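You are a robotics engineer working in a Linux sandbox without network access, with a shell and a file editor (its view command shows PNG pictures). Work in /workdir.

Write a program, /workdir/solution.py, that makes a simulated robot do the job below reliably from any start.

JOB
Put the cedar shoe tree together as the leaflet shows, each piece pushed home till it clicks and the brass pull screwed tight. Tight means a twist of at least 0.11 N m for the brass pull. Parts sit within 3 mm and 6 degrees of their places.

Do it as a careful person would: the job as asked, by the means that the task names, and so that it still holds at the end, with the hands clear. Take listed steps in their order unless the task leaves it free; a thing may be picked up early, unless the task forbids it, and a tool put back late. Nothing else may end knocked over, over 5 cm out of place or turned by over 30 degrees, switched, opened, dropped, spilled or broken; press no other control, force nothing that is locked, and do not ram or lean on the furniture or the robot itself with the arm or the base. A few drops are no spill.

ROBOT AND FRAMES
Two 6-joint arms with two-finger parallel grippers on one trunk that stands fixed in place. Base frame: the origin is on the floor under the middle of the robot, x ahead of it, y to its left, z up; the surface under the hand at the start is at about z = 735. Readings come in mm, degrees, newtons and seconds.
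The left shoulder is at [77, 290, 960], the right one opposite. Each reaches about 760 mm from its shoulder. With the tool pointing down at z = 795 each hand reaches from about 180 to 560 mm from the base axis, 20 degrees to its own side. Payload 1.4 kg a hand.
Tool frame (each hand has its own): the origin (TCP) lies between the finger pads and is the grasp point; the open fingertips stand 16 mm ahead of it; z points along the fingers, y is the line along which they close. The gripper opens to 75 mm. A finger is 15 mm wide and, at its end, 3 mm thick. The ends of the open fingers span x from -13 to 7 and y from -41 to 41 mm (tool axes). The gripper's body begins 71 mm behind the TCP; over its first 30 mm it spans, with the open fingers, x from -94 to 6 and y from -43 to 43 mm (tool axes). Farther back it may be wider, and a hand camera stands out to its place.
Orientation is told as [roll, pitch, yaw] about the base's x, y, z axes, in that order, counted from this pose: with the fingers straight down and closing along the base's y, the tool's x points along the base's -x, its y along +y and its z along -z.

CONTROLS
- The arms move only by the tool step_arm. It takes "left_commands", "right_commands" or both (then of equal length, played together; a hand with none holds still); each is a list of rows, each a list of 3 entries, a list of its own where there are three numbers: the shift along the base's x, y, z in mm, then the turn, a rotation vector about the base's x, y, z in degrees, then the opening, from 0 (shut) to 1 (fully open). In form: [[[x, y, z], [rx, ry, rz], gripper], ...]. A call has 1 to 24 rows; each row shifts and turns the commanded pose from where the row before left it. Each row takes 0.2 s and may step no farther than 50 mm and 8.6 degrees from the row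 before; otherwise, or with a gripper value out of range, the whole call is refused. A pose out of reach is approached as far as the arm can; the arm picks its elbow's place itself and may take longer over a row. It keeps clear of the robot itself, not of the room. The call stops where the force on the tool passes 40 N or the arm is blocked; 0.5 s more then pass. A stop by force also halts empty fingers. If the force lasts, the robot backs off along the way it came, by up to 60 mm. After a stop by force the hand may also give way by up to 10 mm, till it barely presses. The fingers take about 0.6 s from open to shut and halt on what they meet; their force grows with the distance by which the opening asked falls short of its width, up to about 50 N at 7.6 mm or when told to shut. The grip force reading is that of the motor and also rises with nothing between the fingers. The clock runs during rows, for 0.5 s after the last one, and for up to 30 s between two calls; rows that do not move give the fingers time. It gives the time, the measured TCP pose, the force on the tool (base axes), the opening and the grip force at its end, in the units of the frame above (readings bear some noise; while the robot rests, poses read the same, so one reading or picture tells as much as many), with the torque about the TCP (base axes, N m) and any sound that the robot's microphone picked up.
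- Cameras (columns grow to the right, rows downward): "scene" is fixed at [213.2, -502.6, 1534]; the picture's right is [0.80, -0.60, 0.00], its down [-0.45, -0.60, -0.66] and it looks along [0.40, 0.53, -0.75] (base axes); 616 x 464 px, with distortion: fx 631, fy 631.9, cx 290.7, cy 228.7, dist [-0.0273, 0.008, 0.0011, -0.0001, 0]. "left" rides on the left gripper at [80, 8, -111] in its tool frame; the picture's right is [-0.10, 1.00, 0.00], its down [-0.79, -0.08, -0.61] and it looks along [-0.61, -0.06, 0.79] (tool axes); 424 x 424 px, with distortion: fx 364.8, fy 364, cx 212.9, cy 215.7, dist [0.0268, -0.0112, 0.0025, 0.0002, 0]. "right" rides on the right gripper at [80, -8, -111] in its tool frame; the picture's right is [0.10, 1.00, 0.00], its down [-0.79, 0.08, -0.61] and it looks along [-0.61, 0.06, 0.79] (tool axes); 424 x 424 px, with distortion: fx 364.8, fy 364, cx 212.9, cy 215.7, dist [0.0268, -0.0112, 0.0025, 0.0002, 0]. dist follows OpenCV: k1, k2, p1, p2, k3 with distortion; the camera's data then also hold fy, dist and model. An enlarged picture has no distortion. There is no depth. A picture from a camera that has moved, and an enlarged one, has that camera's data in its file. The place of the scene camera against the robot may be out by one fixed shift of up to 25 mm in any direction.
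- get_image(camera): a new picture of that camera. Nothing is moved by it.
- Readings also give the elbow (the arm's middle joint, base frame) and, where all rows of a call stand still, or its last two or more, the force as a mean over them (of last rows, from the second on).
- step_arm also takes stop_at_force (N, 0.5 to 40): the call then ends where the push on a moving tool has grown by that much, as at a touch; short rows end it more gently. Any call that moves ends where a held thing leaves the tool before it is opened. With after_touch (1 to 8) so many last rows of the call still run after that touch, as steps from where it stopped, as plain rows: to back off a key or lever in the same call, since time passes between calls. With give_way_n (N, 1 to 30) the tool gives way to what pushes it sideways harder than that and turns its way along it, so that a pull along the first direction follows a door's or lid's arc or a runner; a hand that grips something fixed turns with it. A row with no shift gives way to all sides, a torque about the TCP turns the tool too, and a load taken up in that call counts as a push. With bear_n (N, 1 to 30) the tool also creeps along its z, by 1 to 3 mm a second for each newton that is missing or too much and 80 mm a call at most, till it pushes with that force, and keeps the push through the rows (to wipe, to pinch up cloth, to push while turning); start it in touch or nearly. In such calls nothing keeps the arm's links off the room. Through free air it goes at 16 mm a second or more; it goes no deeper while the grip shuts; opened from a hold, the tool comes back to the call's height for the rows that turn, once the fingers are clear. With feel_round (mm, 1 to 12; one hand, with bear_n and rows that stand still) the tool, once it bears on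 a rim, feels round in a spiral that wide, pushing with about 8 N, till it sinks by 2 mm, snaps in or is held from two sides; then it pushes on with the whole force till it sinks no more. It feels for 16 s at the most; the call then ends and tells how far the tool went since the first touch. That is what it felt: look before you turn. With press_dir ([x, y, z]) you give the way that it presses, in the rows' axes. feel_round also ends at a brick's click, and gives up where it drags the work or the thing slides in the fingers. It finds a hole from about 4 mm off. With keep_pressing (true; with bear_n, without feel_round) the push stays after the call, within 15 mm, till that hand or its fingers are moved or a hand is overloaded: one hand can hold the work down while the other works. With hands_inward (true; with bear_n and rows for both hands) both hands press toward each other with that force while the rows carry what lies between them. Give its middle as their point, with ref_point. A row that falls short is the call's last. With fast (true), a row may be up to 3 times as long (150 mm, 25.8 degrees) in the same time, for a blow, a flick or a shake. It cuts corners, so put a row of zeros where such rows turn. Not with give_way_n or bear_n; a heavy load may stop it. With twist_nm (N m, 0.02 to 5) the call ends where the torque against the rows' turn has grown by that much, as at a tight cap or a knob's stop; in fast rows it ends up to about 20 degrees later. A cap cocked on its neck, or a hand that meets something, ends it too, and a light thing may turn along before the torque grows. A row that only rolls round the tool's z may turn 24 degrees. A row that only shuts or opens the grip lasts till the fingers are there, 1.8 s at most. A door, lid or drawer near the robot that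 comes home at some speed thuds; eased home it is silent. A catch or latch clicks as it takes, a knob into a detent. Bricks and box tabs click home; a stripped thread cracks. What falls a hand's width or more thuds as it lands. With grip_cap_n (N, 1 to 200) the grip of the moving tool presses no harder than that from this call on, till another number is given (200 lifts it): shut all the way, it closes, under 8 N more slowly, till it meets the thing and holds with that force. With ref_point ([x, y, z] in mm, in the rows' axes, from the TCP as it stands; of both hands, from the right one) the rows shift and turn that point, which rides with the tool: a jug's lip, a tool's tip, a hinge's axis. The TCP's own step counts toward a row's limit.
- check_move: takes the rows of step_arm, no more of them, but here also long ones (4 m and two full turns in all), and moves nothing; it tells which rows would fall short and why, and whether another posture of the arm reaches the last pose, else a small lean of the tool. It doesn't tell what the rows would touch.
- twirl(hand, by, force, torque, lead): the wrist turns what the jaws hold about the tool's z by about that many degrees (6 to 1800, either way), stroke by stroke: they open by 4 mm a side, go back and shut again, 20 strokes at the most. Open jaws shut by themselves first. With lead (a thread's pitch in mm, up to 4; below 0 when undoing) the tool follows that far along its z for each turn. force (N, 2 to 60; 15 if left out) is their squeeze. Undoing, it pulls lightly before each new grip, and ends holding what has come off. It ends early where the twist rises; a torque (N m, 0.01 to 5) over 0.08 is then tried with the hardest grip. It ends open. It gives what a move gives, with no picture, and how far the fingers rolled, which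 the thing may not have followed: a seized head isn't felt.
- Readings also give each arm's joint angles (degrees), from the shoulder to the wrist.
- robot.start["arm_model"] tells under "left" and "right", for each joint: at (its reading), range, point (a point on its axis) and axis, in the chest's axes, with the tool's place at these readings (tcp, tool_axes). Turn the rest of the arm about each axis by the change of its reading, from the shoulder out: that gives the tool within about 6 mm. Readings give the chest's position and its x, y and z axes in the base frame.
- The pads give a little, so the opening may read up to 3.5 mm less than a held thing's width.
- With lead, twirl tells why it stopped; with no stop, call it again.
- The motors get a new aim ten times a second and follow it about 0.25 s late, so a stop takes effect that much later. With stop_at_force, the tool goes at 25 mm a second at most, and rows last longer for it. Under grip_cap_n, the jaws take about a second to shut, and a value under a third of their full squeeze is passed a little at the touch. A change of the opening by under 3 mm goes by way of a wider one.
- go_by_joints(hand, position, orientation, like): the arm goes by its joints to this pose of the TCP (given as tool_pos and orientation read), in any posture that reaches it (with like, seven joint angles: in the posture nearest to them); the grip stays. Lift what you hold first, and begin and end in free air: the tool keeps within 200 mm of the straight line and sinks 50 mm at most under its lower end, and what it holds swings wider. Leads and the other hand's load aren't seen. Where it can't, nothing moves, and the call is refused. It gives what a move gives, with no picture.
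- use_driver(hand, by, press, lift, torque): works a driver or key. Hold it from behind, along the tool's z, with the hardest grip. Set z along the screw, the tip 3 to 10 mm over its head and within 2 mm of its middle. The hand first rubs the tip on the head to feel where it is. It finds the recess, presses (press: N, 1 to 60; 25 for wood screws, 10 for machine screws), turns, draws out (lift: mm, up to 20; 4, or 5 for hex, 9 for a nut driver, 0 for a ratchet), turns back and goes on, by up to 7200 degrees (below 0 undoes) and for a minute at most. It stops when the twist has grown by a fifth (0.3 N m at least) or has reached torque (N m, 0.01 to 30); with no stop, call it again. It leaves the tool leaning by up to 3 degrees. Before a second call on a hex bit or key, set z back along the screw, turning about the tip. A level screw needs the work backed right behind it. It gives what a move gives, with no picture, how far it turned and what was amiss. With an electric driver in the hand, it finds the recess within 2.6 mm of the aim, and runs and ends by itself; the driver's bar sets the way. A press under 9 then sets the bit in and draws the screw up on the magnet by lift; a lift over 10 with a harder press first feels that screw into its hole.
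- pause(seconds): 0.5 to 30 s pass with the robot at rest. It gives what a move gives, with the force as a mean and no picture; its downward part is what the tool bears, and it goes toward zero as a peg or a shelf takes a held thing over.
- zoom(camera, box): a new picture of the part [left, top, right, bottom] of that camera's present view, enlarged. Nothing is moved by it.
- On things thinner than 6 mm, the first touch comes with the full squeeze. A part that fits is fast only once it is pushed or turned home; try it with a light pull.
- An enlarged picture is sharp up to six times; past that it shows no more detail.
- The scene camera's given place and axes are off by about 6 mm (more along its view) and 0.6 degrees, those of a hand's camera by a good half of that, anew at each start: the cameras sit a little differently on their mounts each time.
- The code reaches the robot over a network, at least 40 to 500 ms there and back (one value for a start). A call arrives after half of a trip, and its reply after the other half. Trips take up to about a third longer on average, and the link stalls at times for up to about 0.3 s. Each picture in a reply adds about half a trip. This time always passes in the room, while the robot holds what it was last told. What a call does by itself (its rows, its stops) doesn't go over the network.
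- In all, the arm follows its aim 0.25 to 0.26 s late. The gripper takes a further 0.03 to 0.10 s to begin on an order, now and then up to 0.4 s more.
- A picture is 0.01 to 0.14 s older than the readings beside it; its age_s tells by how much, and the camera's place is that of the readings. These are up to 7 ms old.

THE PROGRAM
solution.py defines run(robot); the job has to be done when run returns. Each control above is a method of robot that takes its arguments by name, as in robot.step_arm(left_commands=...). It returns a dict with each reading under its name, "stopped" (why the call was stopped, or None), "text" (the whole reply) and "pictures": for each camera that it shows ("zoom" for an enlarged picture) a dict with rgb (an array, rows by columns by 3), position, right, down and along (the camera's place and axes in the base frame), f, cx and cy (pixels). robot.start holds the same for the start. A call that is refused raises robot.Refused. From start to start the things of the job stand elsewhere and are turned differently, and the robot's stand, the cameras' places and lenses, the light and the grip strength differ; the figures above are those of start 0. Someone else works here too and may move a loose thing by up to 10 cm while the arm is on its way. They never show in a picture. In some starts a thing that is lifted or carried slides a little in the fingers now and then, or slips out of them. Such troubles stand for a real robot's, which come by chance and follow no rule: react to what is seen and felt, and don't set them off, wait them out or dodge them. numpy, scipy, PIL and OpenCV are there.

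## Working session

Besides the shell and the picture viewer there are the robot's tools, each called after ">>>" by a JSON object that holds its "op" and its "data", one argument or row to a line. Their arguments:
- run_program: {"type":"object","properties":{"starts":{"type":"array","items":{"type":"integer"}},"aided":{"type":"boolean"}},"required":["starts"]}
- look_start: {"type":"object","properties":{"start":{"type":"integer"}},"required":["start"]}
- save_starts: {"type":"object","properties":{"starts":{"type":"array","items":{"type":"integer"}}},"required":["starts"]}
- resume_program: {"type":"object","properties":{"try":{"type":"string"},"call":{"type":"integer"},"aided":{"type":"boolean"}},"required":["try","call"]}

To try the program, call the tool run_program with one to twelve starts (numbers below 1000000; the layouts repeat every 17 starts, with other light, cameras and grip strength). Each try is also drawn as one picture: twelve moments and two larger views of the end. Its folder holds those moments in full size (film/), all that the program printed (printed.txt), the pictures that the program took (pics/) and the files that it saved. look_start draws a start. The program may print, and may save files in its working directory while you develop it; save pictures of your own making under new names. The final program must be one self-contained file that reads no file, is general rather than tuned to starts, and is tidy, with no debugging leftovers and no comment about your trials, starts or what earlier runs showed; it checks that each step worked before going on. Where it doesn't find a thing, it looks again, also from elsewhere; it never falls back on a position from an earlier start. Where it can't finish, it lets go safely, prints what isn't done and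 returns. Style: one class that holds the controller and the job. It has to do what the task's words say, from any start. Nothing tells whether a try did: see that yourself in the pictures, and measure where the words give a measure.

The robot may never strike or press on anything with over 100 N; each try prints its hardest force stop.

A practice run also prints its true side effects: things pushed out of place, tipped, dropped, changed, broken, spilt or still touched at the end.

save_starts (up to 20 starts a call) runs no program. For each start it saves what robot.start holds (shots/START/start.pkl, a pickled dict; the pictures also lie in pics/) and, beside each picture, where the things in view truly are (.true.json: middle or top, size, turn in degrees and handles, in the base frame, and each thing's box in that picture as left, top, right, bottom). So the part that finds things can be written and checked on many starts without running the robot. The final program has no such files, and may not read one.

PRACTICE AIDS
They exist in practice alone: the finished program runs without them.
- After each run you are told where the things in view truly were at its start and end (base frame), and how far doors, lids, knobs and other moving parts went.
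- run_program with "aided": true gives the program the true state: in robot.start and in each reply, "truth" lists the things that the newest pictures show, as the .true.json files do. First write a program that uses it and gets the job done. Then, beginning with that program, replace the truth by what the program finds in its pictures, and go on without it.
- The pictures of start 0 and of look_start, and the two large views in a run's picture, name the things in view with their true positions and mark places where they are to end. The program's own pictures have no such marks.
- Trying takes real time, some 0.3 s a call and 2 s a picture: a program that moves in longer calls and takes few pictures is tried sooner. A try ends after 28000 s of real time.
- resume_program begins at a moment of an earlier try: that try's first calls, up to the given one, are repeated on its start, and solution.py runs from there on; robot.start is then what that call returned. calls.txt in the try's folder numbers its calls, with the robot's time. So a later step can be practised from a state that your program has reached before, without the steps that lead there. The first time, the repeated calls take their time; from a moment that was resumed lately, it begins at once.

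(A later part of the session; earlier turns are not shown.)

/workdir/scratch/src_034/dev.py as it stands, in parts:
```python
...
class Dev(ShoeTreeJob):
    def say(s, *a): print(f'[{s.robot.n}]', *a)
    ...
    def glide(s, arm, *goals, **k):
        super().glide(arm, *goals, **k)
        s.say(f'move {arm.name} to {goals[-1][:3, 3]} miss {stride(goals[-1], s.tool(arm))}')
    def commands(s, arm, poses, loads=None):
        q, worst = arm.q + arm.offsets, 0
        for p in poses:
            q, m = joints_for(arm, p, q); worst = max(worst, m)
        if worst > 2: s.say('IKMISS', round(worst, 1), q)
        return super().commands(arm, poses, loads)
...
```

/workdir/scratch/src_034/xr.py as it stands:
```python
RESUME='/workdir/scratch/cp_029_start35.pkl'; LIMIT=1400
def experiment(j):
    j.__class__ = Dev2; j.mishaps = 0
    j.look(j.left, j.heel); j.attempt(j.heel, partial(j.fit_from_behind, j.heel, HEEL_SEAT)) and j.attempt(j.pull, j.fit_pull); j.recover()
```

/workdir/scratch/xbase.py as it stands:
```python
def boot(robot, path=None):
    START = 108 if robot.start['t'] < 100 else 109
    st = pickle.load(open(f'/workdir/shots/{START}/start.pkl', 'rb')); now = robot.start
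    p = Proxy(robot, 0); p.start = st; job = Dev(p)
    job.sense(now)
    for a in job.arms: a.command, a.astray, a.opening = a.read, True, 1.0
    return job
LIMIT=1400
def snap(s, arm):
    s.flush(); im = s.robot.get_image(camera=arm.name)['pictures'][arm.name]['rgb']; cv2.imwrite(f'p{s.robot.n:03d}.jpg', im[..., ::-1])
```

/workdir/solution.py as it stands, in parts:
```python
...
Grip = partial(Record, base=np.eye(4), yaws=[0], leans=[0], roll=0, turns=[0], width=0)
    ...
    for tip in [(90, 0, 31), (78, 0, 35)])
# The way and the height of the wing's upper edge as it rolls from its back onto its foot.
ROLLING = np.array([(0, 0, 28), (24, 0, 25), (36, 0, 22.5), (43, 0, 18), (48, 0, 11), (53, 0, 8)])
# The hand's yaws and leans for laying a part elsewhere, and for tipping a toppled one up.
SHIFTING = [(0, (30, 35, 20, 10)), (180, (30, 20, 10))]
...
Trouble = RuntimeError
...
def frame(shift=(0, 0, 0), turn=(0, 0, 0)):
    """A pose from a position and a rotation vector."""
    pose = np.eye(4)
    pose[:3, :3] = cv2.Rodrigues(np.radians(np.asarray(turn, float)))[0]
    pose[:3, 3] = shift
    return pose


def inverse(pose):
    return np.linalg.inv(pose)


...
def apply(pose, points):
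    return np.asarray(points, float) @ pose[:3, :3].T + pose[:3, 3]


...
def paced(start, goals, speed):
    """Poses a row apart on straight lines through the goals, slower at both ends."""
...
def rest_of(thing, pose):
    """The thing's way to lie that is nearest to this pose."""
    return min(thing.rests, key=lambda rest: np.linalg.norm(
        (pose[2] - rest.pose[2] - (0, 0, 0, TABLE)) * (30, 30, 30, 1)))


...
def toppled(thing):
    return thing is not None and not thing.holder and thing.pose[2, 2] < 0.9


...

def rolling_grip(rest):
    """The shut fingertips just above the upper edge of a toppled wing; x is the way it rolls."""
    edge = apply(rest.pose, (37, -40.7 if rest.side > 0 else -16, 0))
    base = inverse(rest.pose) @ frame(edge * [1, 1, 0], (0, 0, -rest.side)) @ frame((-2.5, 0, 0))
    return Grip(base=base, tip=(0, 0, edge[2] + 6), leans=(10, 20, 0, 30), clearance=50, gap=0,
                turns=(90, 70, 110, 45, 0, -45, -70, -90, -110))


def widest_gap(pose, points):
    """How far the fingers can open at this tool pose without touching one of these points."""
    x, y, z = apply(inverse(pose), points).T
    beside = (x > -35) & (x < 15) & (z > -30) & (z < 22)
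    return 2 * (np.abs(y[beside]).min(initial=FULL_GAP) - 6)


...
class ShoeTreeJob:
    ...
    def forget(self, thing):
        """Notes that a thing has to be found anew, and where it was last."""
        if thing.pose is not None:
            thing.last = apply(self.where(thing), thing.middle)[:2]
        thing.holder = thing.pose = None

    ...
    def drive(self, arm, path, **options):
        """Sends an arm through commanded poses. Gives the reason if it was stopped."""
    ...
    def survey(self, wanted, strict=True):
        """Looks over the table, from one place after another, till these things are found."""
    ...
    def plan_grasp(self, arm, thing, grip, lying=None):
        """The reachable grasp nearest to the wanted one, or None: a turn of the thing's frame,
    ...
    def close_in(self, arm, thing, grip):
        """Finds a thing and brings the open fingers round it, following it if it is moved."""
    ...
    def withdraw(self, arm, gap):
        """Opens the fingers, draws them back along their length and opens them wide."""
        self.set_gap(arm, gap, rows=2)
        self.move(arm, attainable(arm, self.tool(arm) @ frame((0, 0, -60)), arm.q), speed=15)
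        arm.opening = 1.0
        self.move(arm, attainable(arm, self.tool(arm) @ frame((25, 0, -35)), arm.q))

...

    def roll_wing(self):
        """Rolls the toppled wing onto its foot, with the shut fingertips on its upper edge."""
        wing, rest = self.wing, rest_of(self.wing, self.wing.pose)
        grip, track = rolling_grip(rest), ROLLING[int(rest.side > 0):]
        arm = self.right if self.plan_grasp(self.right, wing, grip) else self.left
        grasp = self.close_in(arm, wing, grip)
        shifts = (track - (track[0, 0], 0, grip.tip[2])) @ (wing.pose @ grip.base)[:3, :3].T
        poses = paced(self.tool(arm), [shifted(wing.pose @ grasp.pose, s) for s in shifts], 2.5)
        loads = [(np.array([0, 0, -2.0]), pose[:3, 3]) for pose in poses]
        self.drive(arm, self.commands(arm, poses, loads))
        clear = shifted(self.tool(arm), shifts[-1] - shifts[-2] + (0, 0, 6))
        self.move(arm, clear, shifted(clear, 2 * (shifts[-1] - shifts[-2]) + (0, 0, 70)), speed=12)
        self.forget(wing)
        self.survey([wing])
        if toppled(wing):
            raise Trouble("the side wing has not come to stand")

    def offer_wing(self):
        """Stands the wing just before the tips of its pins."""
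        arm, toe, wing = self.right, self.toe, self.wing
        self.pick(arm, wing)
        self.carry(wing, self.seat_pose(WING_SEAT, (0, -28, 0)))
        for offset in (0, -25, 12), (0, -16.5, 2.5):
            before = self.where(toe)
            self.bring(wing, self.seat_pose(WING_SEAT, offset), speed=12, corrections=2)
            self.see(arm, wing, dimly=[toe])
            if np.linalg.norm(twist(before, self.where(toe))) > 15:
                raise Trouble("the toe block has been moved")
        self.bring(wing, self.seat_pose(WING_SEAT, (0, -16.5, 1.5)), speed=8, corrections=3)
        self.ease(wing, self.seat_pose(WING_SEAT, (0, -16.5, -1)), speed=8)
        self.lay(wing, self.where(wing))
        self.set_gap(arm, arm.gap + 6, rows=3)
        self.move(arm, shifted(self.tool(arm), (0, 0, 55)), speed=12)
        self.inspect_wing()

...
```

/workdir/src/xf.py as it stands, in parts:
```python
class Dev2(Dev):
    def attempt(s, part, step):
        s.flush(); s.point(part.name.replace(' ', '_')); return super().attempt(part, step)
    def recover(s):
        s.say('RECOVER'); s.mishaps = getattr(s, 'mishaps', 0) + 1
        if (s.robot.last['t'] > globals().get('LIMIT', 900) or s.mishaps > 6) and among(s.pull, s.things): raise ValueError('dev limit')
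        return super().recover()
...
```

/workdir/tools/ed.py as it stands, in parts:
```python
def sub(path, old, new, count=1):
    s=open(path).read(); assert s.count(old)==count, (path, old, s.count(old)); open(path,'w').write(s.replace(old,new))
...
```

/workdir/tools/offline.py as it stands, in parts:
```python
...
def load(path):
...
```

```bash
cd /workdir; cat tools/ed.py; cat > scratch/e1.py <<'EOF'
import sys; sys.path.insert(0,'/workdir/tools')
from ed import *
sub(H, '''# The way and the height of the wing's upper edge as it rolls from its back onto its foot.
ROLLING = np.array([(0, 0, 28), (24, 0, 25), (36, 0, 22.5), (43, 0, 18), (48, 0, 11), (53, 0, 8)])
''', '''# The way and the height of a fingertip that rolls the wing from its back onto its flat face, and
# from there onto its foot.
ROLLING = np.array([(0, 0, 30), (24, 0, 25), (37, 0, 24), (53, 0, 22), (64, 0, 17)])
''')
s = open(P).read()
a = s.index('def rolling_grip'); b = s.index('def widest_gap')
s = s[:a] + '''def rolling_grip(rest):
    """A fingertip just above the upper edge of a toppled wing, with the other one behind it and
    higher up; and the shifts, in the wing's frame, that roll the wing onto its foot."""
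    flat = rest.side > 0
    edge = apply(rest.pose, (37, -40.7 if flat else -16, 0))
    ground = inverse(rest.pose) @ frame(edge * [1, 1, 0], (0, 0, -rest.side))
    base = ground @ frame((-2 * flat, 0, edge[2] + 7), (0, 24, 0)) @ frame((-9.5, 0, 0))
    track = ROLLING[int(flat):] - (ROLLING[int(flat), 0], 0, edge[2] + 7.5)
    return Grip(base=base, tip=(0, 0, 0), leans=(10, 20, 0, 30), clearance=50, gap=14, width=14,
                turns=(90, -90, 75, 105, -75, -105)), track @ ground[:3, :3].T


''' + s[b:]
open(P,'w').write(s)
s = open(S).read()
a = s.index('    def roll_wing'); b = s.index('    def offer_wing')
s = s[:a] + '''    def roll_wing(self):
        """Rolls the toppled wing onto its foot, with a fingertip on its upper edge."""
        wing = self.wing
        grip, track = rolling_grip(rest_of(wing, wing.pose))
        arm = self.right if self.plan_grasp(self.right, wing, grip) else self.left
        grasp = self.close_in(arm, wing, grip)
        goals = [wing.pose @ frame(shift) @ grasp.pose for shift in track]
        self.glide(arm, goals[0], speed=3)
        poses = goals[:1] + paced(goals[0], goals[1:], 2.5)
        loads = [(np.array([0, 0, -2.0]), apply(pose, (0, 0, 16))) for pose in poses]
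        self.drive(arm, self.commands(arm, poses, loads))
        self.forget(wing)
        self.withdraw(arm, grip.gap)
        self.survey([wing])
        if toppled(wing):
            raise Trouble("the side wing has not come to stand")

''' + s[b:]
open(S,'w').write(s)
EOF
python3 scratch/e1.py
cat scratch/xbase.py > src/xr.py; cat >> src/xr.py <<'EOF'
def experiment(j):
    j.__class__ = Dev2; j.mishaps = 0
    j.recover(); j.wing.last = np.array([450., -170.])
    j.survey(j.things, strict=False)
    j.say('RESULT', j.attempt(j.wing, j.fit_wing))
EOF
tools/build.sh src/dev.py src/xf.py src/xr.py; python3 -c "import ast;ast.parse(open('solution.py').read())"
```

```text
def sub(path, old, new, count=1):
    s=open(path).read(); assert s.count(old)==count, (path, old, s.count(old)); open(path,'w').write(s.replace(old,new))
def span(path, first, last, new):
    s=open(path).read(); a=s.index(first); b=s.index(last,a) if last else len(s); open(path,'w').write(s[:a]+new+s[b:])
H,P,C,M,J,S=['/workdir/src/'+n for n in ('00_head.py','02_helpers.py','03_core.py','04_move.py','05_job.py','06_steps.py')]
```

>>> {"op": "resume_program", "data": {
  "try": "034_start108",
  "call": 45
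}}

```text
start 108: the program ran to its end; ended at 257 s after 89 calls; force stops 0; side effects: none; picture: runs/048_start108/film.png
truly, at the start (base frame, mm): cedar toe block middle [499.0, -49.0, 761.0], turned -168.0 degrees; cedar side wing middle [484.0, -184.0, 759.0], turned -12.0 degrees; brass tube middle [361.0, 142.0, 753.0], turned 142.0 degrees; brass tube middle [392.0, 117.0, 753.0], turned 142.0 degrees; cedar heel block middle [517.0, 211.0, 760.0], turned 32.0 degrees; brass pull middle [580.0, 14.0, 749.0], turned 82.0 degrees; tube rest middle [377.0, 129.0, 744.0], turned -128.0 degrees; pivot pin middle [380.0, 328.0, 759.0], turned 180.0 degrees; last pin middle [380.0, 380.0, 773.0], turned 180.0 degrees; pin block middle [380.0, 380.0, 749.0], turned -90.0 degrees; pivot pin middle [380.0, 432.0, 759.0], turned 180.0 degrees; knurled nut middle [455.0, 375.0, 744.0], turned 180.0 degrees; tie bar middle [517.0, 375.0, 740.0], turned -88.0 degrees; height ring middle [455.0, 435.0, 741.0], turned 180.0 degrees
truly, at the end (base frame, mm): cedar toe block middle [316.0, -208.0, 761.0], turned 137.0 degrees; cedar side wing middle [276.0, -195.0, 759.0], turned -86.0 degrees; brass tube middle [361.0, 142.0, 753.0], turned 142.0 degrees; brass tube middle [392.0, 117.0, 753.0], turned 142.0 degrees; cedar heel block middle [517.0, 211.0, 760.0], turned 32.0 degrees; brass pull middle [580.0, 14.0, 749.0], turned 82.0 degrees; last pin middle [380.0, 380.0, 773.0], turned 180.0 degrees; pivot pin middle [380.0, 432.0, 759.0], turned 180.0 degrees; pivot pin middle [380.0, 328.0, 759.0], turned 180.0 degrees; pin block middle [380.0, 380.0, 749.0], turned -90.0 degrees; knurled nut middle [455.0, 375.0, 744.0], turned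 180.0 degrees; height ring middle [455.0, 435.0, 741.0], turned 180.0 degrees; tie bar middle [517.0, 375.0, 740.0], turned -88.0 degrees; tube rest middle [377.0, 129.0, 744.0], turned -128.0 degrees; clamp arm middle [448.0, 746.0, 748.0], turned -93.0 degrees
[89] CHECKPOINT end t 256.1
```

>>> {"op": "resume_program", "data": {
  "try": "034_start109",
  "call": 70
}}

```text
start 109: the program ran to its end; ended at 590 s after 237 calls; force stops 0; side effects: wt wing on the floor; picture: runs/049_start109/film.png
truly, at the start (base frame, mm): cedar toe block middle [599.0, -149.0, 761.0], turned -168.0 degrees; cedar side wing middle [504.0, -201.0, 759.0], turned -12.0 degrees; brass tube middle [398.0, -2.0, 753.0], turned 174.0 degrees; brass tube middle [437.0, -6.0, 753.0], turned 174.0 degrees; cedar heel block middle [488.0, 148.0, 760.0], turned -15.0 degrees; brass pull middle [532.0, -291.0, 749.0], turned -12.0 degrees; tube rest middle [418.0, -4.0, 744.0], turned -96.0 degrees; pivot pin middle [480.0, 228.0, 759.0], turned 180.0 degrees; last pin middle [480.0, 280.0, 773.0], turned 180.0 degrees; pin block middle [480.0, 280.0, 749.0], turned -90.0 degrees; pivot pin middle [480.0, 332.0, 759.0], turned 180.0 degrees; knurled nut middle [555.0, 275.0, 744.0], turned 180.0 degrees
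truly, at the end (base frame, mm): cedar toe block middle [327.0, -156.0, 761.0], turned -168.0 degrees; cedar side wing middle [164.0, -83.0, 45.0], turned -23.0 degrees; brass tube middle [398.0, -2.0, 753.0], turned 174.0 degrees; brass tube middle [437.0, -6.0, 753.0], turned 174.0 degrees; cedar heel block middle [488.0, 148.0, 760.0], turned -15.0 degrees; brass pull middle [532.0, -291.0, 749.0], turned -12.0 degrees; pivot pin middle [480.0, 332.0, 759.0], turned 180.0 degrees; last pin middle [480.0, 280.0, 773.0], turned 180.0 degrees; tube rest middle [418.0, -4.0, 744.0], turned -96.0 degrees; pin block middle [480.0, 280.0, 749.0], turned -90.0 degrees; pivot pin middle [480.0, 228.0, 759.0], turned 180.0 degrees; height ring middle [555.0, 335.0, 741.0], turned 180.0 degrees; knurled nut middle [555.0, 275.0, 744.0], turned 180.0 degrees; tie bar middle [617.0, 275.0, 740.0], turned -88.0 degrees; clamp arm middle [548.0, 646.0, 748.0], turned -93.0 degrees
Trouble with the side wing: the side wing has not come to stand.
Trouble with the side wing: the side wing has not come to stand.
Trouble with the side wing: the side wing is not where it should be.
Trouble with the side wing: the side wing is not to be found.
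Trouble with the side wing: the side wing is not to be found.
Trouble with the side wing: the side wing is not to be found.
RuntimeError: the side wing is not to be found
    if (s.robot.last['t'] > globals().get('LIMIT', 900) or s.mishaps > 6) and among(s.pull, s.things): raise V
ValueError: dev limit
[237] CHECKPOINT end t 589.7
```

```bash
cd /workdir; grep -v "^\[[0-9]*\] track\|^$" runs/049_start109/log.txt | cut -c1-190 | sed -n 1,150p
```

```text
[0] RECOVER
[1] move right to [ 331.7 -209.4  977.9] miss [-2.  -1.1  2.4 -0.1 -0.5 -0.6]
[2] detect right side wing: True (array([ 404.8, -148.2,  783.2]), -87) 
[2] detect right first tube: True (array([401. ,   9.5, 753. ]), -92) 
[2] detect right second tube: True (array([443.3,  11.2, 753. ]), -92) 
[3] move right to [ 342.2 -221.2  984.9] miss [-0.6 -1.3 -1.3 -0.2  0.4  0.2]
[5] move left to [318.3 158.  986.8] miss [ 1.3  0.5  0.3 -0.1  0.2  0.2]
[6] detect left heel block: True (array([482.6, 135.7, 735. ]), -128) 
[7] move left to [283.6 390.  940.9] miss [-0.4 -0.5 -1.4  0.6 -0.  -0.2]
[8] move right to [ 342.5 -367.2  982. ] miss [ 2.3 -0.4 -0.9 -0.  -0.1  0.3]
[9] detect right heel block: False  
[9] detect right first tube: False  
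[9] detect right second tube: False  
[9] detect right brass pull: True (array([ 512.3, -293.7,  735. ]), 0) 
[10] move right to [ 340.2 -167.8 1008.9] miss [ 1.   0.4  1.5 -0.  -0.1 -0.1]
[11] detect right side wing: False  
[12] move right to [ 370.1 -294.7 1009.6] miss [ 0.2 -0.1  0.   0.1 -0.   0.1]
[13] detect right side wing: False  
[13] detect right heel block: False  
[13] detect right first tube: False  
[13] detect right second tube: False  
[14] move left to [ 352.4  214.  1000.3] miss [-2.8  0.4  0.3  0.1  0.3  0. ]
[15] detect left side wing: False  
[15] detect left brass pull: False  
[16] move right to [ 288.1 -138.1  971.7] miss [-1.1  0.8  1.5  0.2  0.  -0.4]
[17] detect right toe block: True (array([279.5, 166.1, 735. ]), -88) 
[17] detect right brass pull: False  
[17] CHECKPOINT side_wing t 177.9
[17] ROLL [ 374.3 -169.2  782.1] [0.2, -0.65, 0.73]
[18] move left to [283.6 390.  940.9] miss [-1.3  1.7 -3.6  0.   0.  -0.3]
[19] move right to [ 407.5 -254.7  870.9] miss [ 0.6 -0.8  0.2  0.1 -0.5  0.1]
[21] move right to [ 399.3 -220.1  833.5] miss [ 0.1 -1.6  0.2 -0.3  0.2  0. ]
[23] move right to [ 397.7 -218.9  828.7] miss [-2.3 -0.3 -2.2 -0.1  0.6  0. ]
[24] move right to [ 381.8 -205.9  788.6] miss [-1.6 -1.5 -0.5 -0.2  0.1  0.2]
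[25] move right to [ 381.8 -205.9  788.6] miss [ 2.4  0.1  1.7 -0.1 -0.3  0.2]
[26] move right to [ 381.8 -205.9  788.6] miss [-0.5 -0.5  0.  -0.   0.1 -0.5]
[27] move right to [ 381.6 -205.9  780.8] miss [-1.1  0.6  1.1  0.1  0.1  0.1]
[30] gap right 14 -> 14.2 force 0.0
[31] move right to [ 463.3 -240.7  813.9] miss [ 6.5  0.2 -0.7  0.5 -1.6 -0.1]
[33] move right to [ 463.3 -240.7  813.9] miss [ 4.9  1.6 -5.3 -0.1 -1.   0.1]
[35] move right to [ 463.3 -240.7  813.9] miss [ 5.8 -0.6 -3.9 -0.  -1.2  0. ]
[37] move right to [ 466.6 -274.   834.5] miss [ 1.3 -1.1  2.  -0.2 -0.5  0. ]
[38] move right to [ 319.9 -234.7  962.6] miss [-20.5   0.5  10.5   2.9   2.9  -1. ]
[40] move right to [ 319.9 -234.7  962.6] miss [ 1.1 -0.3 -1.9  0.4 -0.1 -0.2]
[41] detect right side wing: True (array([ 380.6, -167.2,  782.6]), -104) 
Trouble with the side wing: the side wing has not come to stand.
[41] RECOVER
[42] move right to [ 283.6 -390.   940.9] miss [ 2.7  0.6  1.  -0.4 -0.3 -0. ]
[42] ROLL [ 377.2 -167.8  782.1] [0.22, -0.64, 0.74]
[43] move right to [ 392.  -259.6  869.6] miss [ 4.6 -0.6  0.4  0.6 -0.3 -0.3]
[45] move right to [ 393.  -222.8  831.8] miss [-1.2 -2.  -0.2  0.3  0.  -0.1]
[47] move right to [ 391.5 -221.1  827.2] miss [-1.  -1.5 -2.1 -0.   0.3 -0.3]
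[48] move right to [ 378.8 -205.   787.1] miss [-0.5  0.1  0.1  0.2  0.2 -0. ]
[49] move right to [ 378.7 -204.9  779.4] miss [ 0.3  0.7  2.3  0.  -0.2 -0. ]
[52] gap right 14 -> 13.6 force 0.1
[53] move right to [ 455.6 -255.4  816.1] miss [ 4.3  1.6  1.9  0.5 -0.2 -0.4]
[54] move right to [ 454.9 -287.3  843.7] miss [-0.4 -0.7  0.6  0.2 -0.4  0.3]
[55] move right to [ 318.3 -233.3  961.7] miss [-2.1 -2.7 -2.1 -0.6 -0.   0.1]
[56] detect right side wing: True (array([ 378.8, -164.5,  782.6]), -116) 
Trouble with the side wing: the side wing has not come to stand.
[56] RECOVER
[57] move right to [ 283.6 -390.   940.9] miss [ 0.8  1.4 -0.  -0.4 -0.2 -0.1]
[57] ROLL [ 375.2 -165.4  781.9] [0.22, -0.63, 0.74]
[58] move right to [ 370.  -258.2  869.4] miss [ 1.4  0.9 -0.5 -0.  -0.1 -0. ]
[60] move right to [ 378.4 -222.4  831.9] miss [ 0.1 -1.5  0.7 -0.3  0.3  0.1]
[62] move right to [ 377.6 -220.4  827.3] miss [-0.9  1.7  0.1  0.3  0.1 -0.3]
[63] move right to [ 368.5 -202.   787.3] miss [-0.5 -1.  -0.1  0.   0.1 -0.2]
[64] move right to [ 368.5 -202.   787.3] miss [-0.1 -0.6 -0.   0.   0.1  0.1]
[65] move right to [ 368.4 -201.9  779.5] miss [-0.3 -0.2  1.3 -0.  -0.1  0.2]
[68] gap right 14 -> 13.9 force 0.0
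[69] move right to [ 430.8 -268.6  814.1] miss [ 1.8 -0.5  0.6  0.6 -0.1 -0.1]
[70] move right to [ 421.9 -301.3  841.1] miss [ 0.8 -0.1 -0.1  0.1  0.1  0.1]
[71] move right to [ 313.6 -229.   959.5] miss [-4.2 -2.  -1.5 -0.5  0.   0.2]
[72] detect right side wing: True (array([ 449.5, -205.9,  735. ]), -137) 
[72] wing misfit [379.6 148.7   0.    0.    0.  -49.4]
[72] PICK right toe block
[73] move right to [300.9  65.6 834.6] miss [ 2.6 -2.3 -3.3  0.1 -0.3 -0.2]
[75] move right to [299.6 103.4 806.8] miss [ 2.7 -1.6  2.1  0.4 -0.2 -0. ]
[77] move right to [299.5 105.3 802.2] miss [ 1.5 -2.1 -0.5 -0.2  0.   0.1]
[78] move right to [298.9 124.1 755.8] miss [ 1.7 -0.4 -0.7  0.3  0.  -0. ]
[79] move right to [298.9 124.1 755.8] miss [ 0.5  0.8  0.1  0.2 -0.1 -0.1]
[80] gap right 0 -> 51.6 force 36.1
[81] PUT toe block [ 296. -100.  735.] -90
[82] move right to [ 307.1 -142.4  769.1] miss [ 0.6 -0.4 -1.4 -0.2  0.3  0. ]
[84] move right to [ 307.  -142.3  766.7] miss [-0.6  0.1 -0.2 -0.3  0.5  0. ]
[86] move right to [ 307.  -142.3  754.7] miss [-0.8 -1.3  1.6 -0.1  0.3 -0.1]
[87] gap right 67.3 -> 67.3 force 0.2
[88] move right to [ 305.7 -165.9  811.9] miss [ 2.5 -0.4  1.1  0.4 -0.1 -0.2]
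[89] move right to [ 307.9 -202.7  835.8] miss [ 0.8 -0.1  0.5  0.1 -0.   0.2]
[90] PICK right side wing
[91] move right to [ 356.1 -252.7  835.8] miss [ 2.1  2.5  0.2 -0.1 -0.6  0.1]
[93] move right to [ 383.2 -228.6  806.7] miss [-0.2  1.3  1.7  0.  -0.1  0. ]
[95] move right to [ 384.4 -227.6  802. ] miss [-1.1  1.1 -0.4 -0.1  0.2  0.1]
[96] move right to [ 397. -216.  755.] miss [ 0.6  1.6 -0.2 -0.1 -0.3 -0. ]
[97] move right to [ 397. -216.  755.] miss [ 0.7 -0.4  1.5 -0.1 -0.1 -0.2]
[98] move right to [ 397. -216.  755.] miss [-2.6  0.5 -1.9 -0.1  0.1  0.1]
[99] gap right 0 -> 24.1 force 31.3
[101] move right to [ 238.3 -144.   804.5] miss [ 1.4 -2.1 -0.3  0.3 -0.1 -0.1]
[103] move right to [ 241.  -144.1  765.5] miss [ 0.9 -1.2  6.   0.1  0.2 -0.4]
[105] move right to [ 241.  -144.1  765.5] miss [ 0.8 -1.1  5.2 -0.   0.2 -0.5]
[107] move right to [ 241.  -144.1  765.5] miss [ 1.  -0.5  5.  -0.2  0.3 -0.3]
[109] detect right side wing: True (array([266.1, -98.2, 733. ]), -90) 
[110] move right to [ 253.6 -146.6  775.8] miss [-8.  -0.1 -3.5 -0.1  1.6  0.6]
[112] move right to [ 253.6 -146.6  775.8] miss [-6.2 -0.9 -2.6 -0.   1.2  0.2]
[114] move right to [ 253.6 -146.6  775.8] miss [ 5.6  2.6  0.3  0.6 -1.3 -0.3]
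[116] move right to [ 253.6 -146.6  775.8] miss [ 4.1  4.1  1.   0.6 -1.   0.3]
[119] move right to [ 251.3 -146.   771.8] miss [ 5.6  6.3  4.2  1.2 -0.4 -0.5]
[121] move right to [ 251.3 -146.   771.8] miss [ 5.7  6.   3.9  1.4 -0.9  0.3]
[123] move right to [ 251.3 -146.   771.8] miss [ 5.6  6.4  3.1  1.6 -1.2  0.3]
[125] move right to [ 251.3 -146.   771.8] miss [ 5.4  6.3  2.7  1.4 -1.1 -0.1]
[127] move right to [ 251.3 -146.   771.8] miss [ 4.7  6.3  1.8  1.2 -1.   0.1]
[129] move right to [ 251.3 -146.   771.8] miss [ 2.9  5.   1.5  1.  -0.6  0.2]
[131] move right to [ 251.3 -146.   769.3] miss [ 1.8  3.6  1.1  0.7 -0.2  0.1]
[132] gap right 18.8 -> 22.3 force 31.3
[133] move right to [ 239.7 -162.6  809.2] miss [-23.5 -32.2 -20.6  -7.1   4.    0.3]
[135] move right to [ 239.7 -162.6  809.2] miss [ 2.4 -3.3 -0.1 -1.  -0.4  0.1]
  [136] step_arm: heard: thud 
[136] move right to [ 280.1 -161.   837. ] miss [-0.1 -2.1 -0.6 -0.6 -0.2 -0.3]
[137] detect right side wing: False  
[138] detect right side wing: False  
Trouble with the side wing: the side wing is not where it should be.
[138] RECOVER
[139] move right to [ 283.6 -390.   940.9] miss [ 2.8  0.  -1.1  0.5  0.3  0.1]
[140] move right to [ 243.2 -158.3  948. ] miss [-0.6 -2.5 -0.1  0.3  0.7 -0.3]
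[142] move right to [ 342.2 -221.2  984.9] miss [-0.3 -0.6  0.4 -0.2  0.4  0.1]
[144] move left to [318.3 158.  986.8] miss [-1.8 -1.8 -1.5 -0.   0.3  0. ]
[146] move left to [283.6 390.  940.9] miss [ 0.1  2.4  1.   0.3 -0.2 -0.2]
[147] move right to [ 342.5 -367.2  982. ] miss [-0.4  1.2  2.   0.1  0.   0.5]
[148] detect right toe block: False  
[149] move right to [ 340.2 -167.8 1008.9] miss [-0.5  0.4  0.6 -0.2  0.3 -0.5]
[150] detect right toe block: False  
[151] move right to [ 370.1 -294.7 1009.6] miss [ 0.9  1.2 -1.6  0.2 -0.   0.1]
[152] detect right toe block: False  
[153] move left to [ 352.4  214.  1000.3] miss [-0.9 -2.4 -0.6 -0.1  0.3  0.3]
[154] detect left toe block: False  
[155] move right to [ 288.1 -138.1  971.7] miss [-1.6  0.2  0.5  0.4 -0.  -0.2]
[157] move right to [ 283.6 -390.   940.9] miss [ 1.3 -1.5 -1.8 -0.3  0.1 -0.1]
[158] move left to [279.3 124.6 972.5] miss [-0.1 -1.1 -0.3 -0.1 -0.2 -0.4]
[160] move left to [283.6 390.  940.9] miss [-2.5  1.   0.   0.1  0.   0.2]
[161] move right to [ 314.6 -300.   954.4] miss [-0.3 -1.  -0.3  0.1  0.   0.1]
[163] move left to [341.1 271.2 974.1] miss [ 0.8 -1.4 -0.3 -0.3  0.   0.2]
[164] detect left toe block: False  
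[165] move left to [280.9 261.6 948. ] miss [ 0.4 -0.   0.1 -0.1  0.   0.1]
[166] detect left toe block: False  
[167] move left to [241.7 118.3 955.6] miss [-0.4 -1.9  0.8 -0.  -0.1 -0.1]
[169] move left to [283.6 390.  940.9] miss [-1.   1.2 -0.6  0.1  0.  -0.2]
[170] move right to [ 244.4 -124.4  954.4] miss [-1.1 -1.2  1.6 -0.1  0.4 -0.1]
Trouble with the side wing: the side wing is not to be found.
[171] RECOVER
[172] move right to [ 283.6 -390.   940.9] miss [ 2.8  1.  -0.8 -0.4 -0.1  0. ]
```

View /workdir/runs/049_start109/film.png

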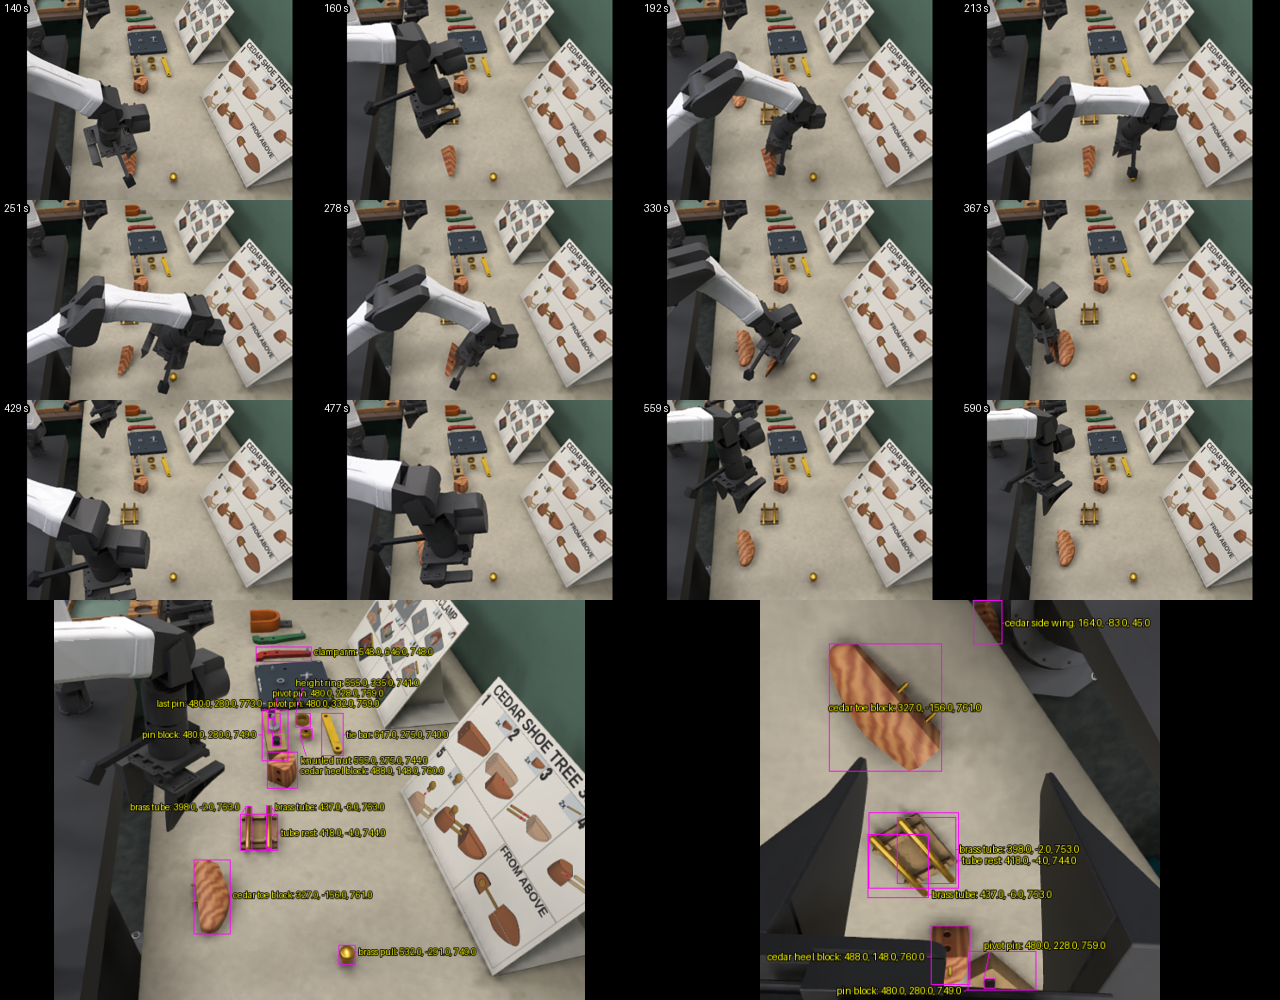

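```bash
cd /workdir; cat tools/pics.py; grep "^\[\(9[0-9]\|1[0-3][0-9]\)\]" runs/049_start109/log.txt | grep "track\|detect" | cut -c1-200; python3 - <<'EOF'
import pickle
L=pickle.load(open('/workdir/runs/049_start109/log.pkl','rb'))
for i,(n,k,o) in enumerate(L,1):
    if 97<=i<=137 and n!='get_image': print(i,n,o['t'],o['right_finger_gap'],o['right_grip_force'],o['right_tool_pos'],o['right_force'],o['stopped'])
EOF
python3 tools/pics.py 049_start109 100 20 5 320
```

```text
"""pics.py run first count cols width"""
import sys,glob,cv2,numpy as np,os
run,first,count,cols,w=sys.argv[1],*map(int,sys.argv[2:6])
fs=[f for f in sorted(glob.glob(f'runs/{run}/pics/*.png')) if int(os.path.basename(f)[:3])>=first][:count]
ims=[]
for f in fs:
    im=cv2.resize(cv2.imread(f),(w,w),interpolation=cv2.INTER_CUBIC); cv2.putText(im,os.path.basename(f)[:-4],(4,16),0,.55,(255,0,0),1,cv2.LINE_AA); ims.append(im)
while len(ims)%cols: ims.append(ims[0]*0)
cv2.imwrite('scratch/a.png',np.vstack([np.hstack(ims[i:i+cols]) for i in range(0,len(ims),cols)]))
[90] track right toe block: True q=[0.88, 0.84] shown=0.97 n=231 [ 0.2  1.6  0.4  0.1 -0.1 -0.2] 
[92] track right toe block: True q=[0.89] shown=0.56 n=140 [ 0.8 -0.3 -0.4 -0.1 -0.2  0.2] 
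[92] track right side wing: True q=[0.96] shown=1.00 n=202 [ 1.9  1.9  0.3  0.1 -0.  -0.2] 
[94] track right toe block: True q=[0.99] shown=0.25 n=65 [-0.5 -0.8  0.1 -0.1  0.   0.1] 
[94] track right side wing: True q=[0.99] shown=0.89 n=185 [-0.3 -0.5  0.1  0.1  0.   0.1] 
[100] track right side wing held: True q=[0.97] shown=0.79 n=150 [ 0.   0.1 -0.1  0.1  0.1 -0.2] 
[102] track right side wing held: True q=[0.97] shown=0.78 n=148 [-0.1  0.   0.1  0.1  0.1 -0. ] 
[102] track right toe block: True q=[0.96] shown=0.46 n=118 [-0.4 -1.3 -0.2 -0.3 -0.  -0. ] 
[109] track right side wing held: None q=[0.0, 0.61] shown=0.65 n=123  
[109] detect right side wing: True (array([266.1, -98.2, 733. ]), -90) 
[109] track right toe block: True q=[0.96] shown=0.37 n=89 [ 0.4 -1.5 -1.6 -0.3 -0.3  0.1] 
[118] track right side wing held: True q=[0.44, 0.72] shown=0.66 n=133 [-0.1  2.7  4.5 -2.8  3.5 -2.5] 
[118] track right toe block: True q=[0.98] shown=0.40 n=95 [ 0.8  1.4  0.5  0.2 -0.1 -0.3] 
[118] track right first tube: True q=[0.92] shown=0.45 n=41 [-0.3 -0.3  0.8  0.1  0.3  0. ] 
[137] track right toe block: True q=[1.0] shown=0.65 n=165 [-0.3  2.8  1.   0.2  0.1  0.4] 
[137] track right side wing: False q=[0.0, 0.0] shown=0.88 n=186  
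[137] detect right side wing: False  
[137] track right second tube: True q=[0.84] shown=0.57 n=51 [-0.4 -0.5 -0.1 -0.  -0.   0.1] 
[138] track right toe block: True q=[0.97] shown=0.65 n=165 [ 0.1  0.   0.1 -0.  -0.   0. ] 
[138] track right side wing: False q=[0.0, 0.0] shown=0.88 n=186  
[138] detect right side wing: False  
[138] track right second tube: True q=[0.94] shown=0.57 n=51 [ 0.   0.  -0.1 -0.  -0.   0. ] 
97 step_arm 331.3 58.0 0.0 [421.9, -201.7, 765.0] [1.5, 0.0, -0.7] None
98 step_arm 332.7 58.0 0.1 [418.6, -200.8, 761.5] [-0.4, -0.6, -0.9] None
99 step_arm 334.8 24.1 31.3 [417.2, -200.4, 761.4] [0.5, -0.4, 0.1] None
101 step_arm 339.6 24.1 31.3 [257.8, -124.8, 811.0] [-1.4, -0.5, 0.0] None
103 step_arm 342.1 15.7 29.1 [259.6, -123.3, 777.6] [-0.4, -2.7, 13.3] None
104 step_arm 343.1 15.7 29.3 [259.6, -123.3, 777.7] [-0.5, -3.4, 13.2] None
105 step_arm 344.5 15.7 28.7 [259.5, -123.1, 776.8] [-3.2, -4.4, 19.3] None
106 step_arm 345.5 15.7 29.2 [259.5, -123.1, 776.8] [-2.7, -4.6, 18.6] None
107 step_arm 346.8 15.7 28.9 [259.6, -122.5, 776.6] [-1.4, -3.4, 23.0] None
108 step_arm 347.8 15.7 29.2 [259.6, -122.5, 776.6] [-0.9, -4.0, 23.2] None
110 step_arm 350.6 15.1 30.4 [262.7, -125.2, 776.2] [-3.6, -2.5, 11.5] None
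111 step_arm 351.6 15.1 30.2 [262.7, -125.2, 776.2] [-2.9, -1.1, 11.1] None
112 step_arm 353.0 15.1 29.9 [264.6, -126.1, 777.2] [-1.5, 0.9, 8.4] None
113 step_arm 354.0 15.1 29.4 [264.7, -126.1, 777.2] [-2.2, -0.4, 7.9] None
114 step_arm 355.9 13.3 29.4 [276.2, -122.3, 781.3] [-1.7, -0.8, 7.1] None
115 step_arm 356.9 13.3 29.7 [276.3, -122.3, 781.4] [-1.3, -0.3, 7.9] None
116 step_arm 358.2 13.0 27.7 [274.5, -120.7, 781.8] [-0.4, -0.8, 6.9] None
117 step_arm 359.2 13.0 27.5 [274.5, -120.7, 781.8] [-0.6, 0.5, 6.2] None
119 step_arm 361.8 12.8 30.5 [273.7, -117.3, 781.8] [-0.1, -0.4, 13.9] None
120 step_arm 362.8 12.8 30.6 [273.9, -117.3, 781.8] [0.0, -0.3, 14.3] None
121 step_arm 364.4 12.8 30.6 [273.8, -117.6, 781.7] [-0.2, -0.7, 17.3] None
122 step_arm 365.3 12.8 30.9 [273.8, -117.6, 781.7] [0.1, -0.5, 16.6] None
123 step_arm 367.0 12.8 31.1 [273.7, -117.1, 781.0] [-0.4, -0.3, 21.8] None
124 step_arm 368.0 12.8 30.6 [273.7, -117.1, 781.0] [-0.5, -0.2, 21.2] None
125 step_arm 369.6 12.8 30.6 [273.4, -117.2, 780.6] [-1.1, -0.6, 23.1] None
126 step_arm 370.6 12.8 30.0 [273.4, -117.3, 780.6] [-2.3, 0.7, 22.7] None
127 step_arm 372.1 12.8 30.4 [272.7, -117.2, 779.5] [-1.6, 0.4, 26.2] None
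128 step_arm 373.1 12.8 30.8 [272.8, -117.2, 779.5] [-2.1, -0.4, 25.1] None
129 step_arm 374.7 12.8 30.8 [271.0, -118.5, 779.0] [-0.9, 0.8, 25.3] None
130 step_arm 375.7 12.8 30.4 [271.0, -118.6, 779.0] [-2.4, 1.2, 26.2] None
131 step_arm 377.1 12.8 30.4 [270.0, -119.9, 775.9] [-1.5, 0.7, 28.3] None
132 step_arm 378.6 22.3 31.3 [257.7, -140.6, 757.5] [0.5, 1.4, 10.5] None
133 step_arm 381.0 22.3 30.7 [235.2, -174.0, 788.8] [0.4, 0.5, -0.6] None
134 step_arm 382.0 22.3 30.7 [235.2, -173.9, 788.9] [-0.3, 0.0, -1.1] None
135 step_arm 384.2 22.3 30.4 [259.9, -144.2, 812.7] [-0.3, -0.8, -0.6] None
136 step_arm 386.4 75.1 0.1 [299.6, -143.9, 842.0] [-0.6, -0.2, -0.8] None
```

View /workdir/scratch/a.png

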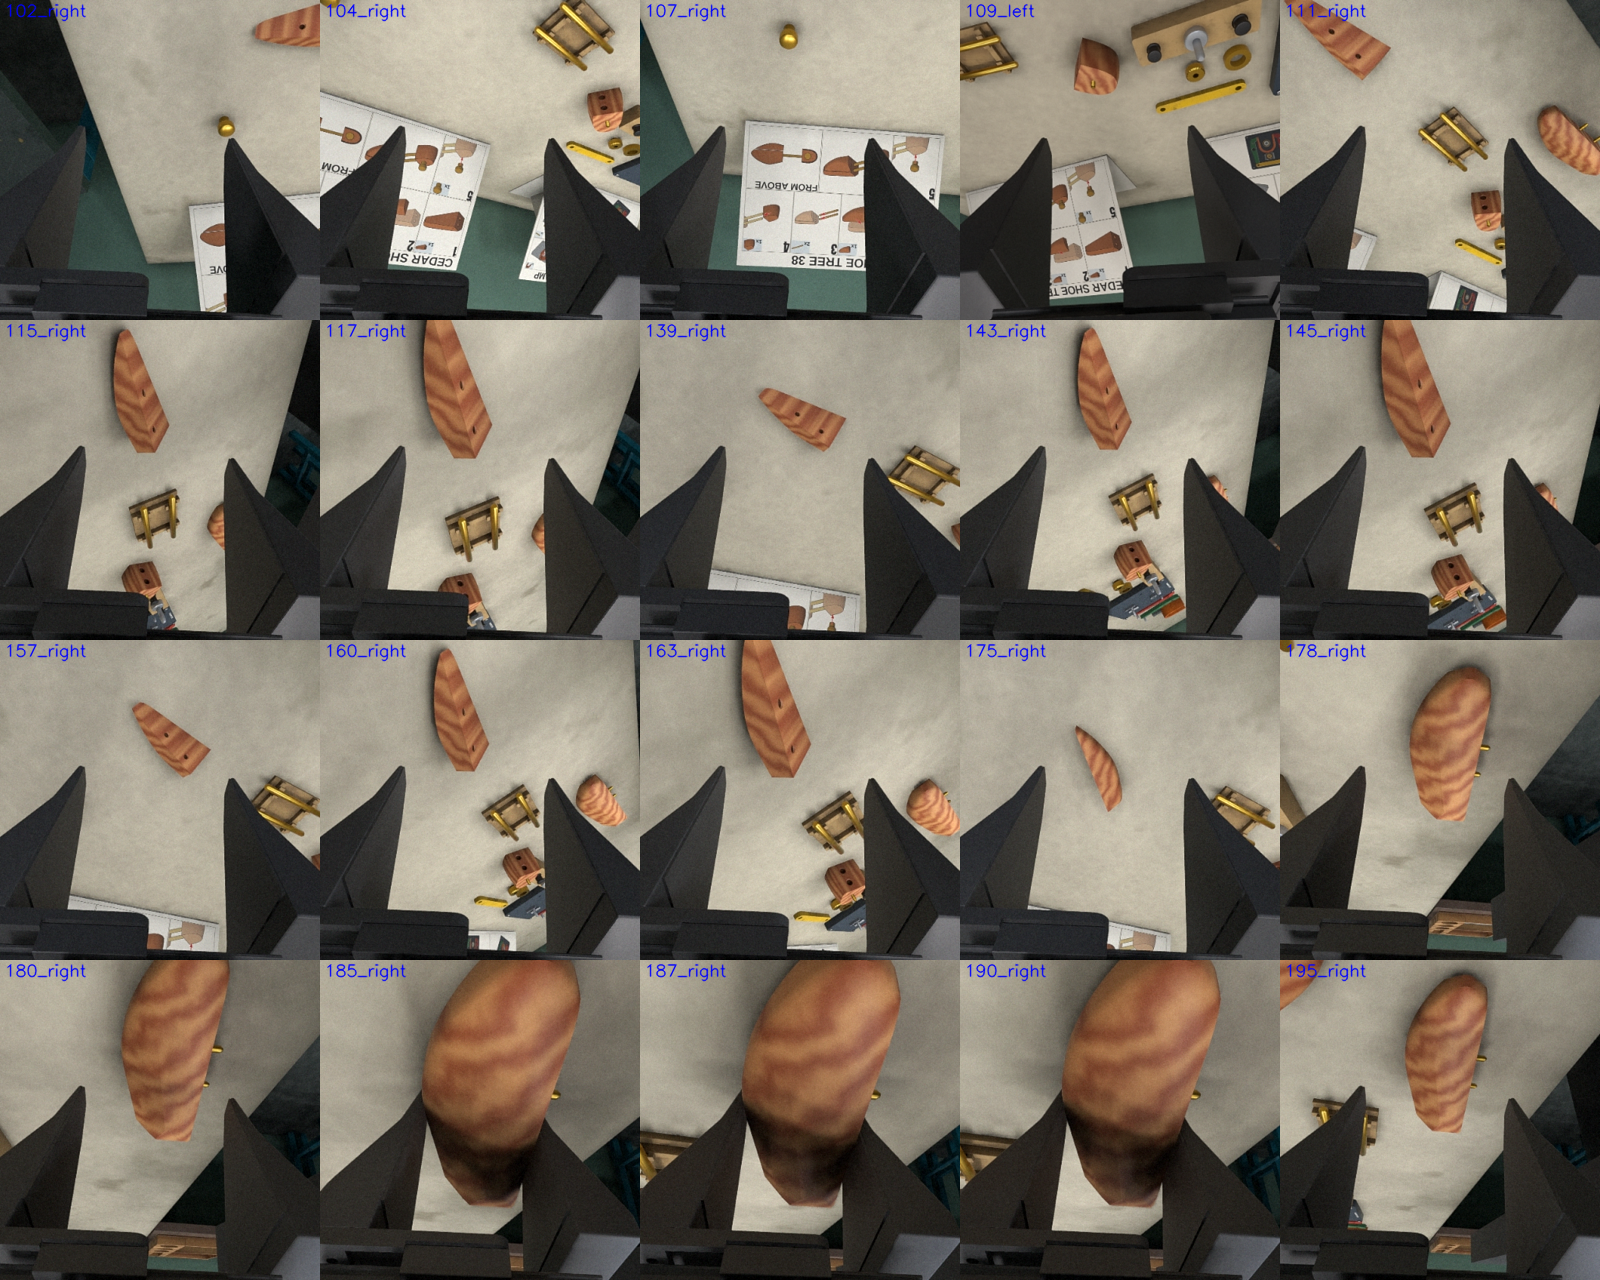

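```bash
cd /workdir; python3 - <<'EOF'
import cv2,numpy as np
ims=[cv2.resize(cv2.imread(f'runs/049_start109/o{n:03d}.jpg'),(530,530),interpolation=cv2.INTER_CUBIC) for n in (102,109,118)]
cv2.imwrite('scratch/b.png',np.hstack(ims))
EOF
```

```text
(no output)
```

View /workdir/scratch/b.png

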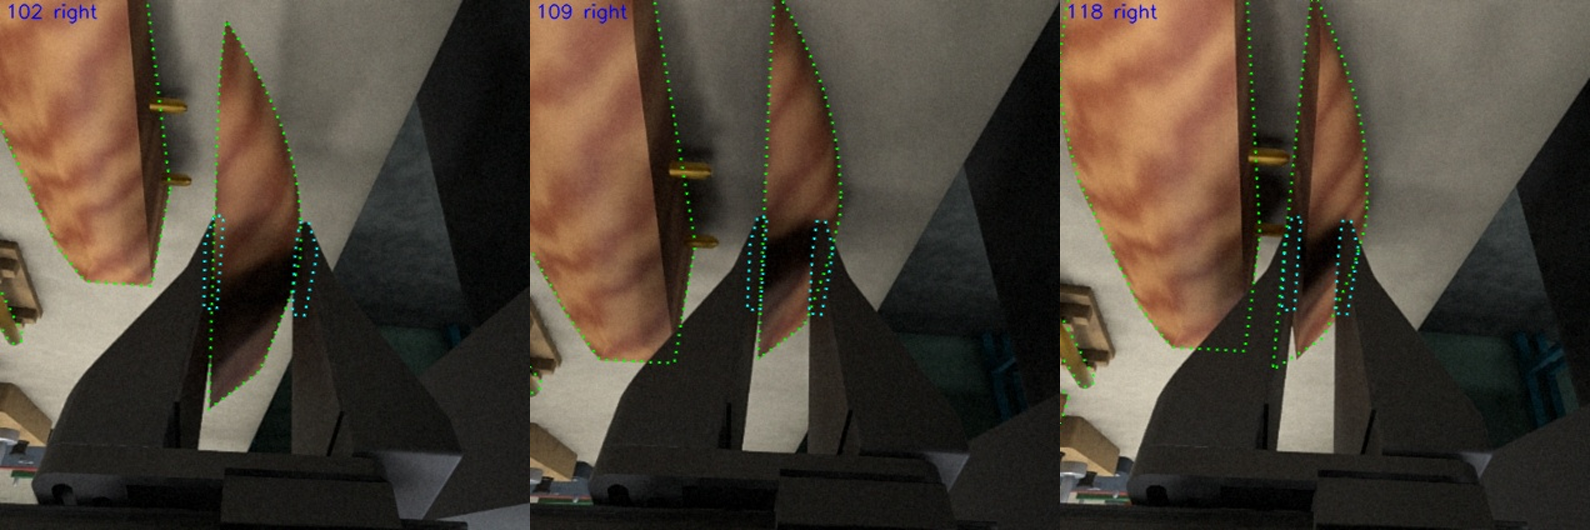

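```bash
cd /workdir; for d in runs/0*; do f=$d/log.txt; [ -f $f ] || f=$d/printed.txt; n=$(grep -c "slipped out\|left the tool" $f 2>/dev/null); [ "$n" != "0" ] && [ -n "$n" ] && echo "$d $n: $(grep -o 'the [a-z ]* has slipped' $f | sort | uniq -c | tr '\n' ';')"; done; grep -n "\.gap" src/0[3-6]*.py
```

```text
runs/014_start2 1: 
runs/022_start2 1: 
runs/024_start2 2: 
runs/026_start18 2: 
runs/026_start25 2: 
runs/027_start17 2: 
runs/027_start25 4:       2 the brass pull has slipped;
runs/028_start25 2: 
runs/029_start35 2:       1 the heel block has slipped;
runs/029_start38 2:       1 the first tube has slipped;
runs/030_start52 4:       1 the brass pull has slipped;      1 the toe block has slipped;
runs/030_start59 2:       1 the first tube has slipped;
runs/034_start109 2:       1 the side wing has slipped;      1 the toe block has slipped;
runs/034_start110 1:       1 the brass pull has slipped;
runs/034_start111 3:       2 the brass pull has slipped;      1 the side wing has slipped;
src/03_core.py:32:            arm.command, arm.opening = arm.read, min(1.0, arm.gap / FULL_GAP)
src/03_core.py:67:            arm.gap, arm.twist = reply[arm.name + "_finger_gap"], reply[arm.name + "_ft_torque"][2]
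src/03_core.py:180:        view.grippers = {hand.name: gripper_pieces(hand.gap) for hand in self.arms}
src/04_move.py:5:        if not arm.calibrated and arm.gap > FULL_GAP - 2:
src/04_move.py:68:                if thing.holder and thing.holder.gap < 0.4 * thing.grip.width:
src/05_job.py:88:                arm.opening = min(grip.gap, gap) / FULL_GAP
src/05_job.py:104:        for skew in skews if abs(arm.gap - grip.width) < 5 else []:
src/05_job.py:111:        self.withdraw(arm, grip.gap)
src/05_job.py:157:        self.withdraw(arm, arm.gap + 16)
src/06_steps.py:32:        self.withdraw(arm, grip.gap)
src/06_steps.py:51:        self.set_gap(arm, arm.gap + 6, rows=3)
src/06_steps.py:184:                self.withdraw(arm, arm.gap + 16)
src/06_steps.py:310:            self.withdraw(arm, arm.gap + 10)
src/06_steps.py:316:        if arm and arm.gap > thing.grip.width - 6:
```

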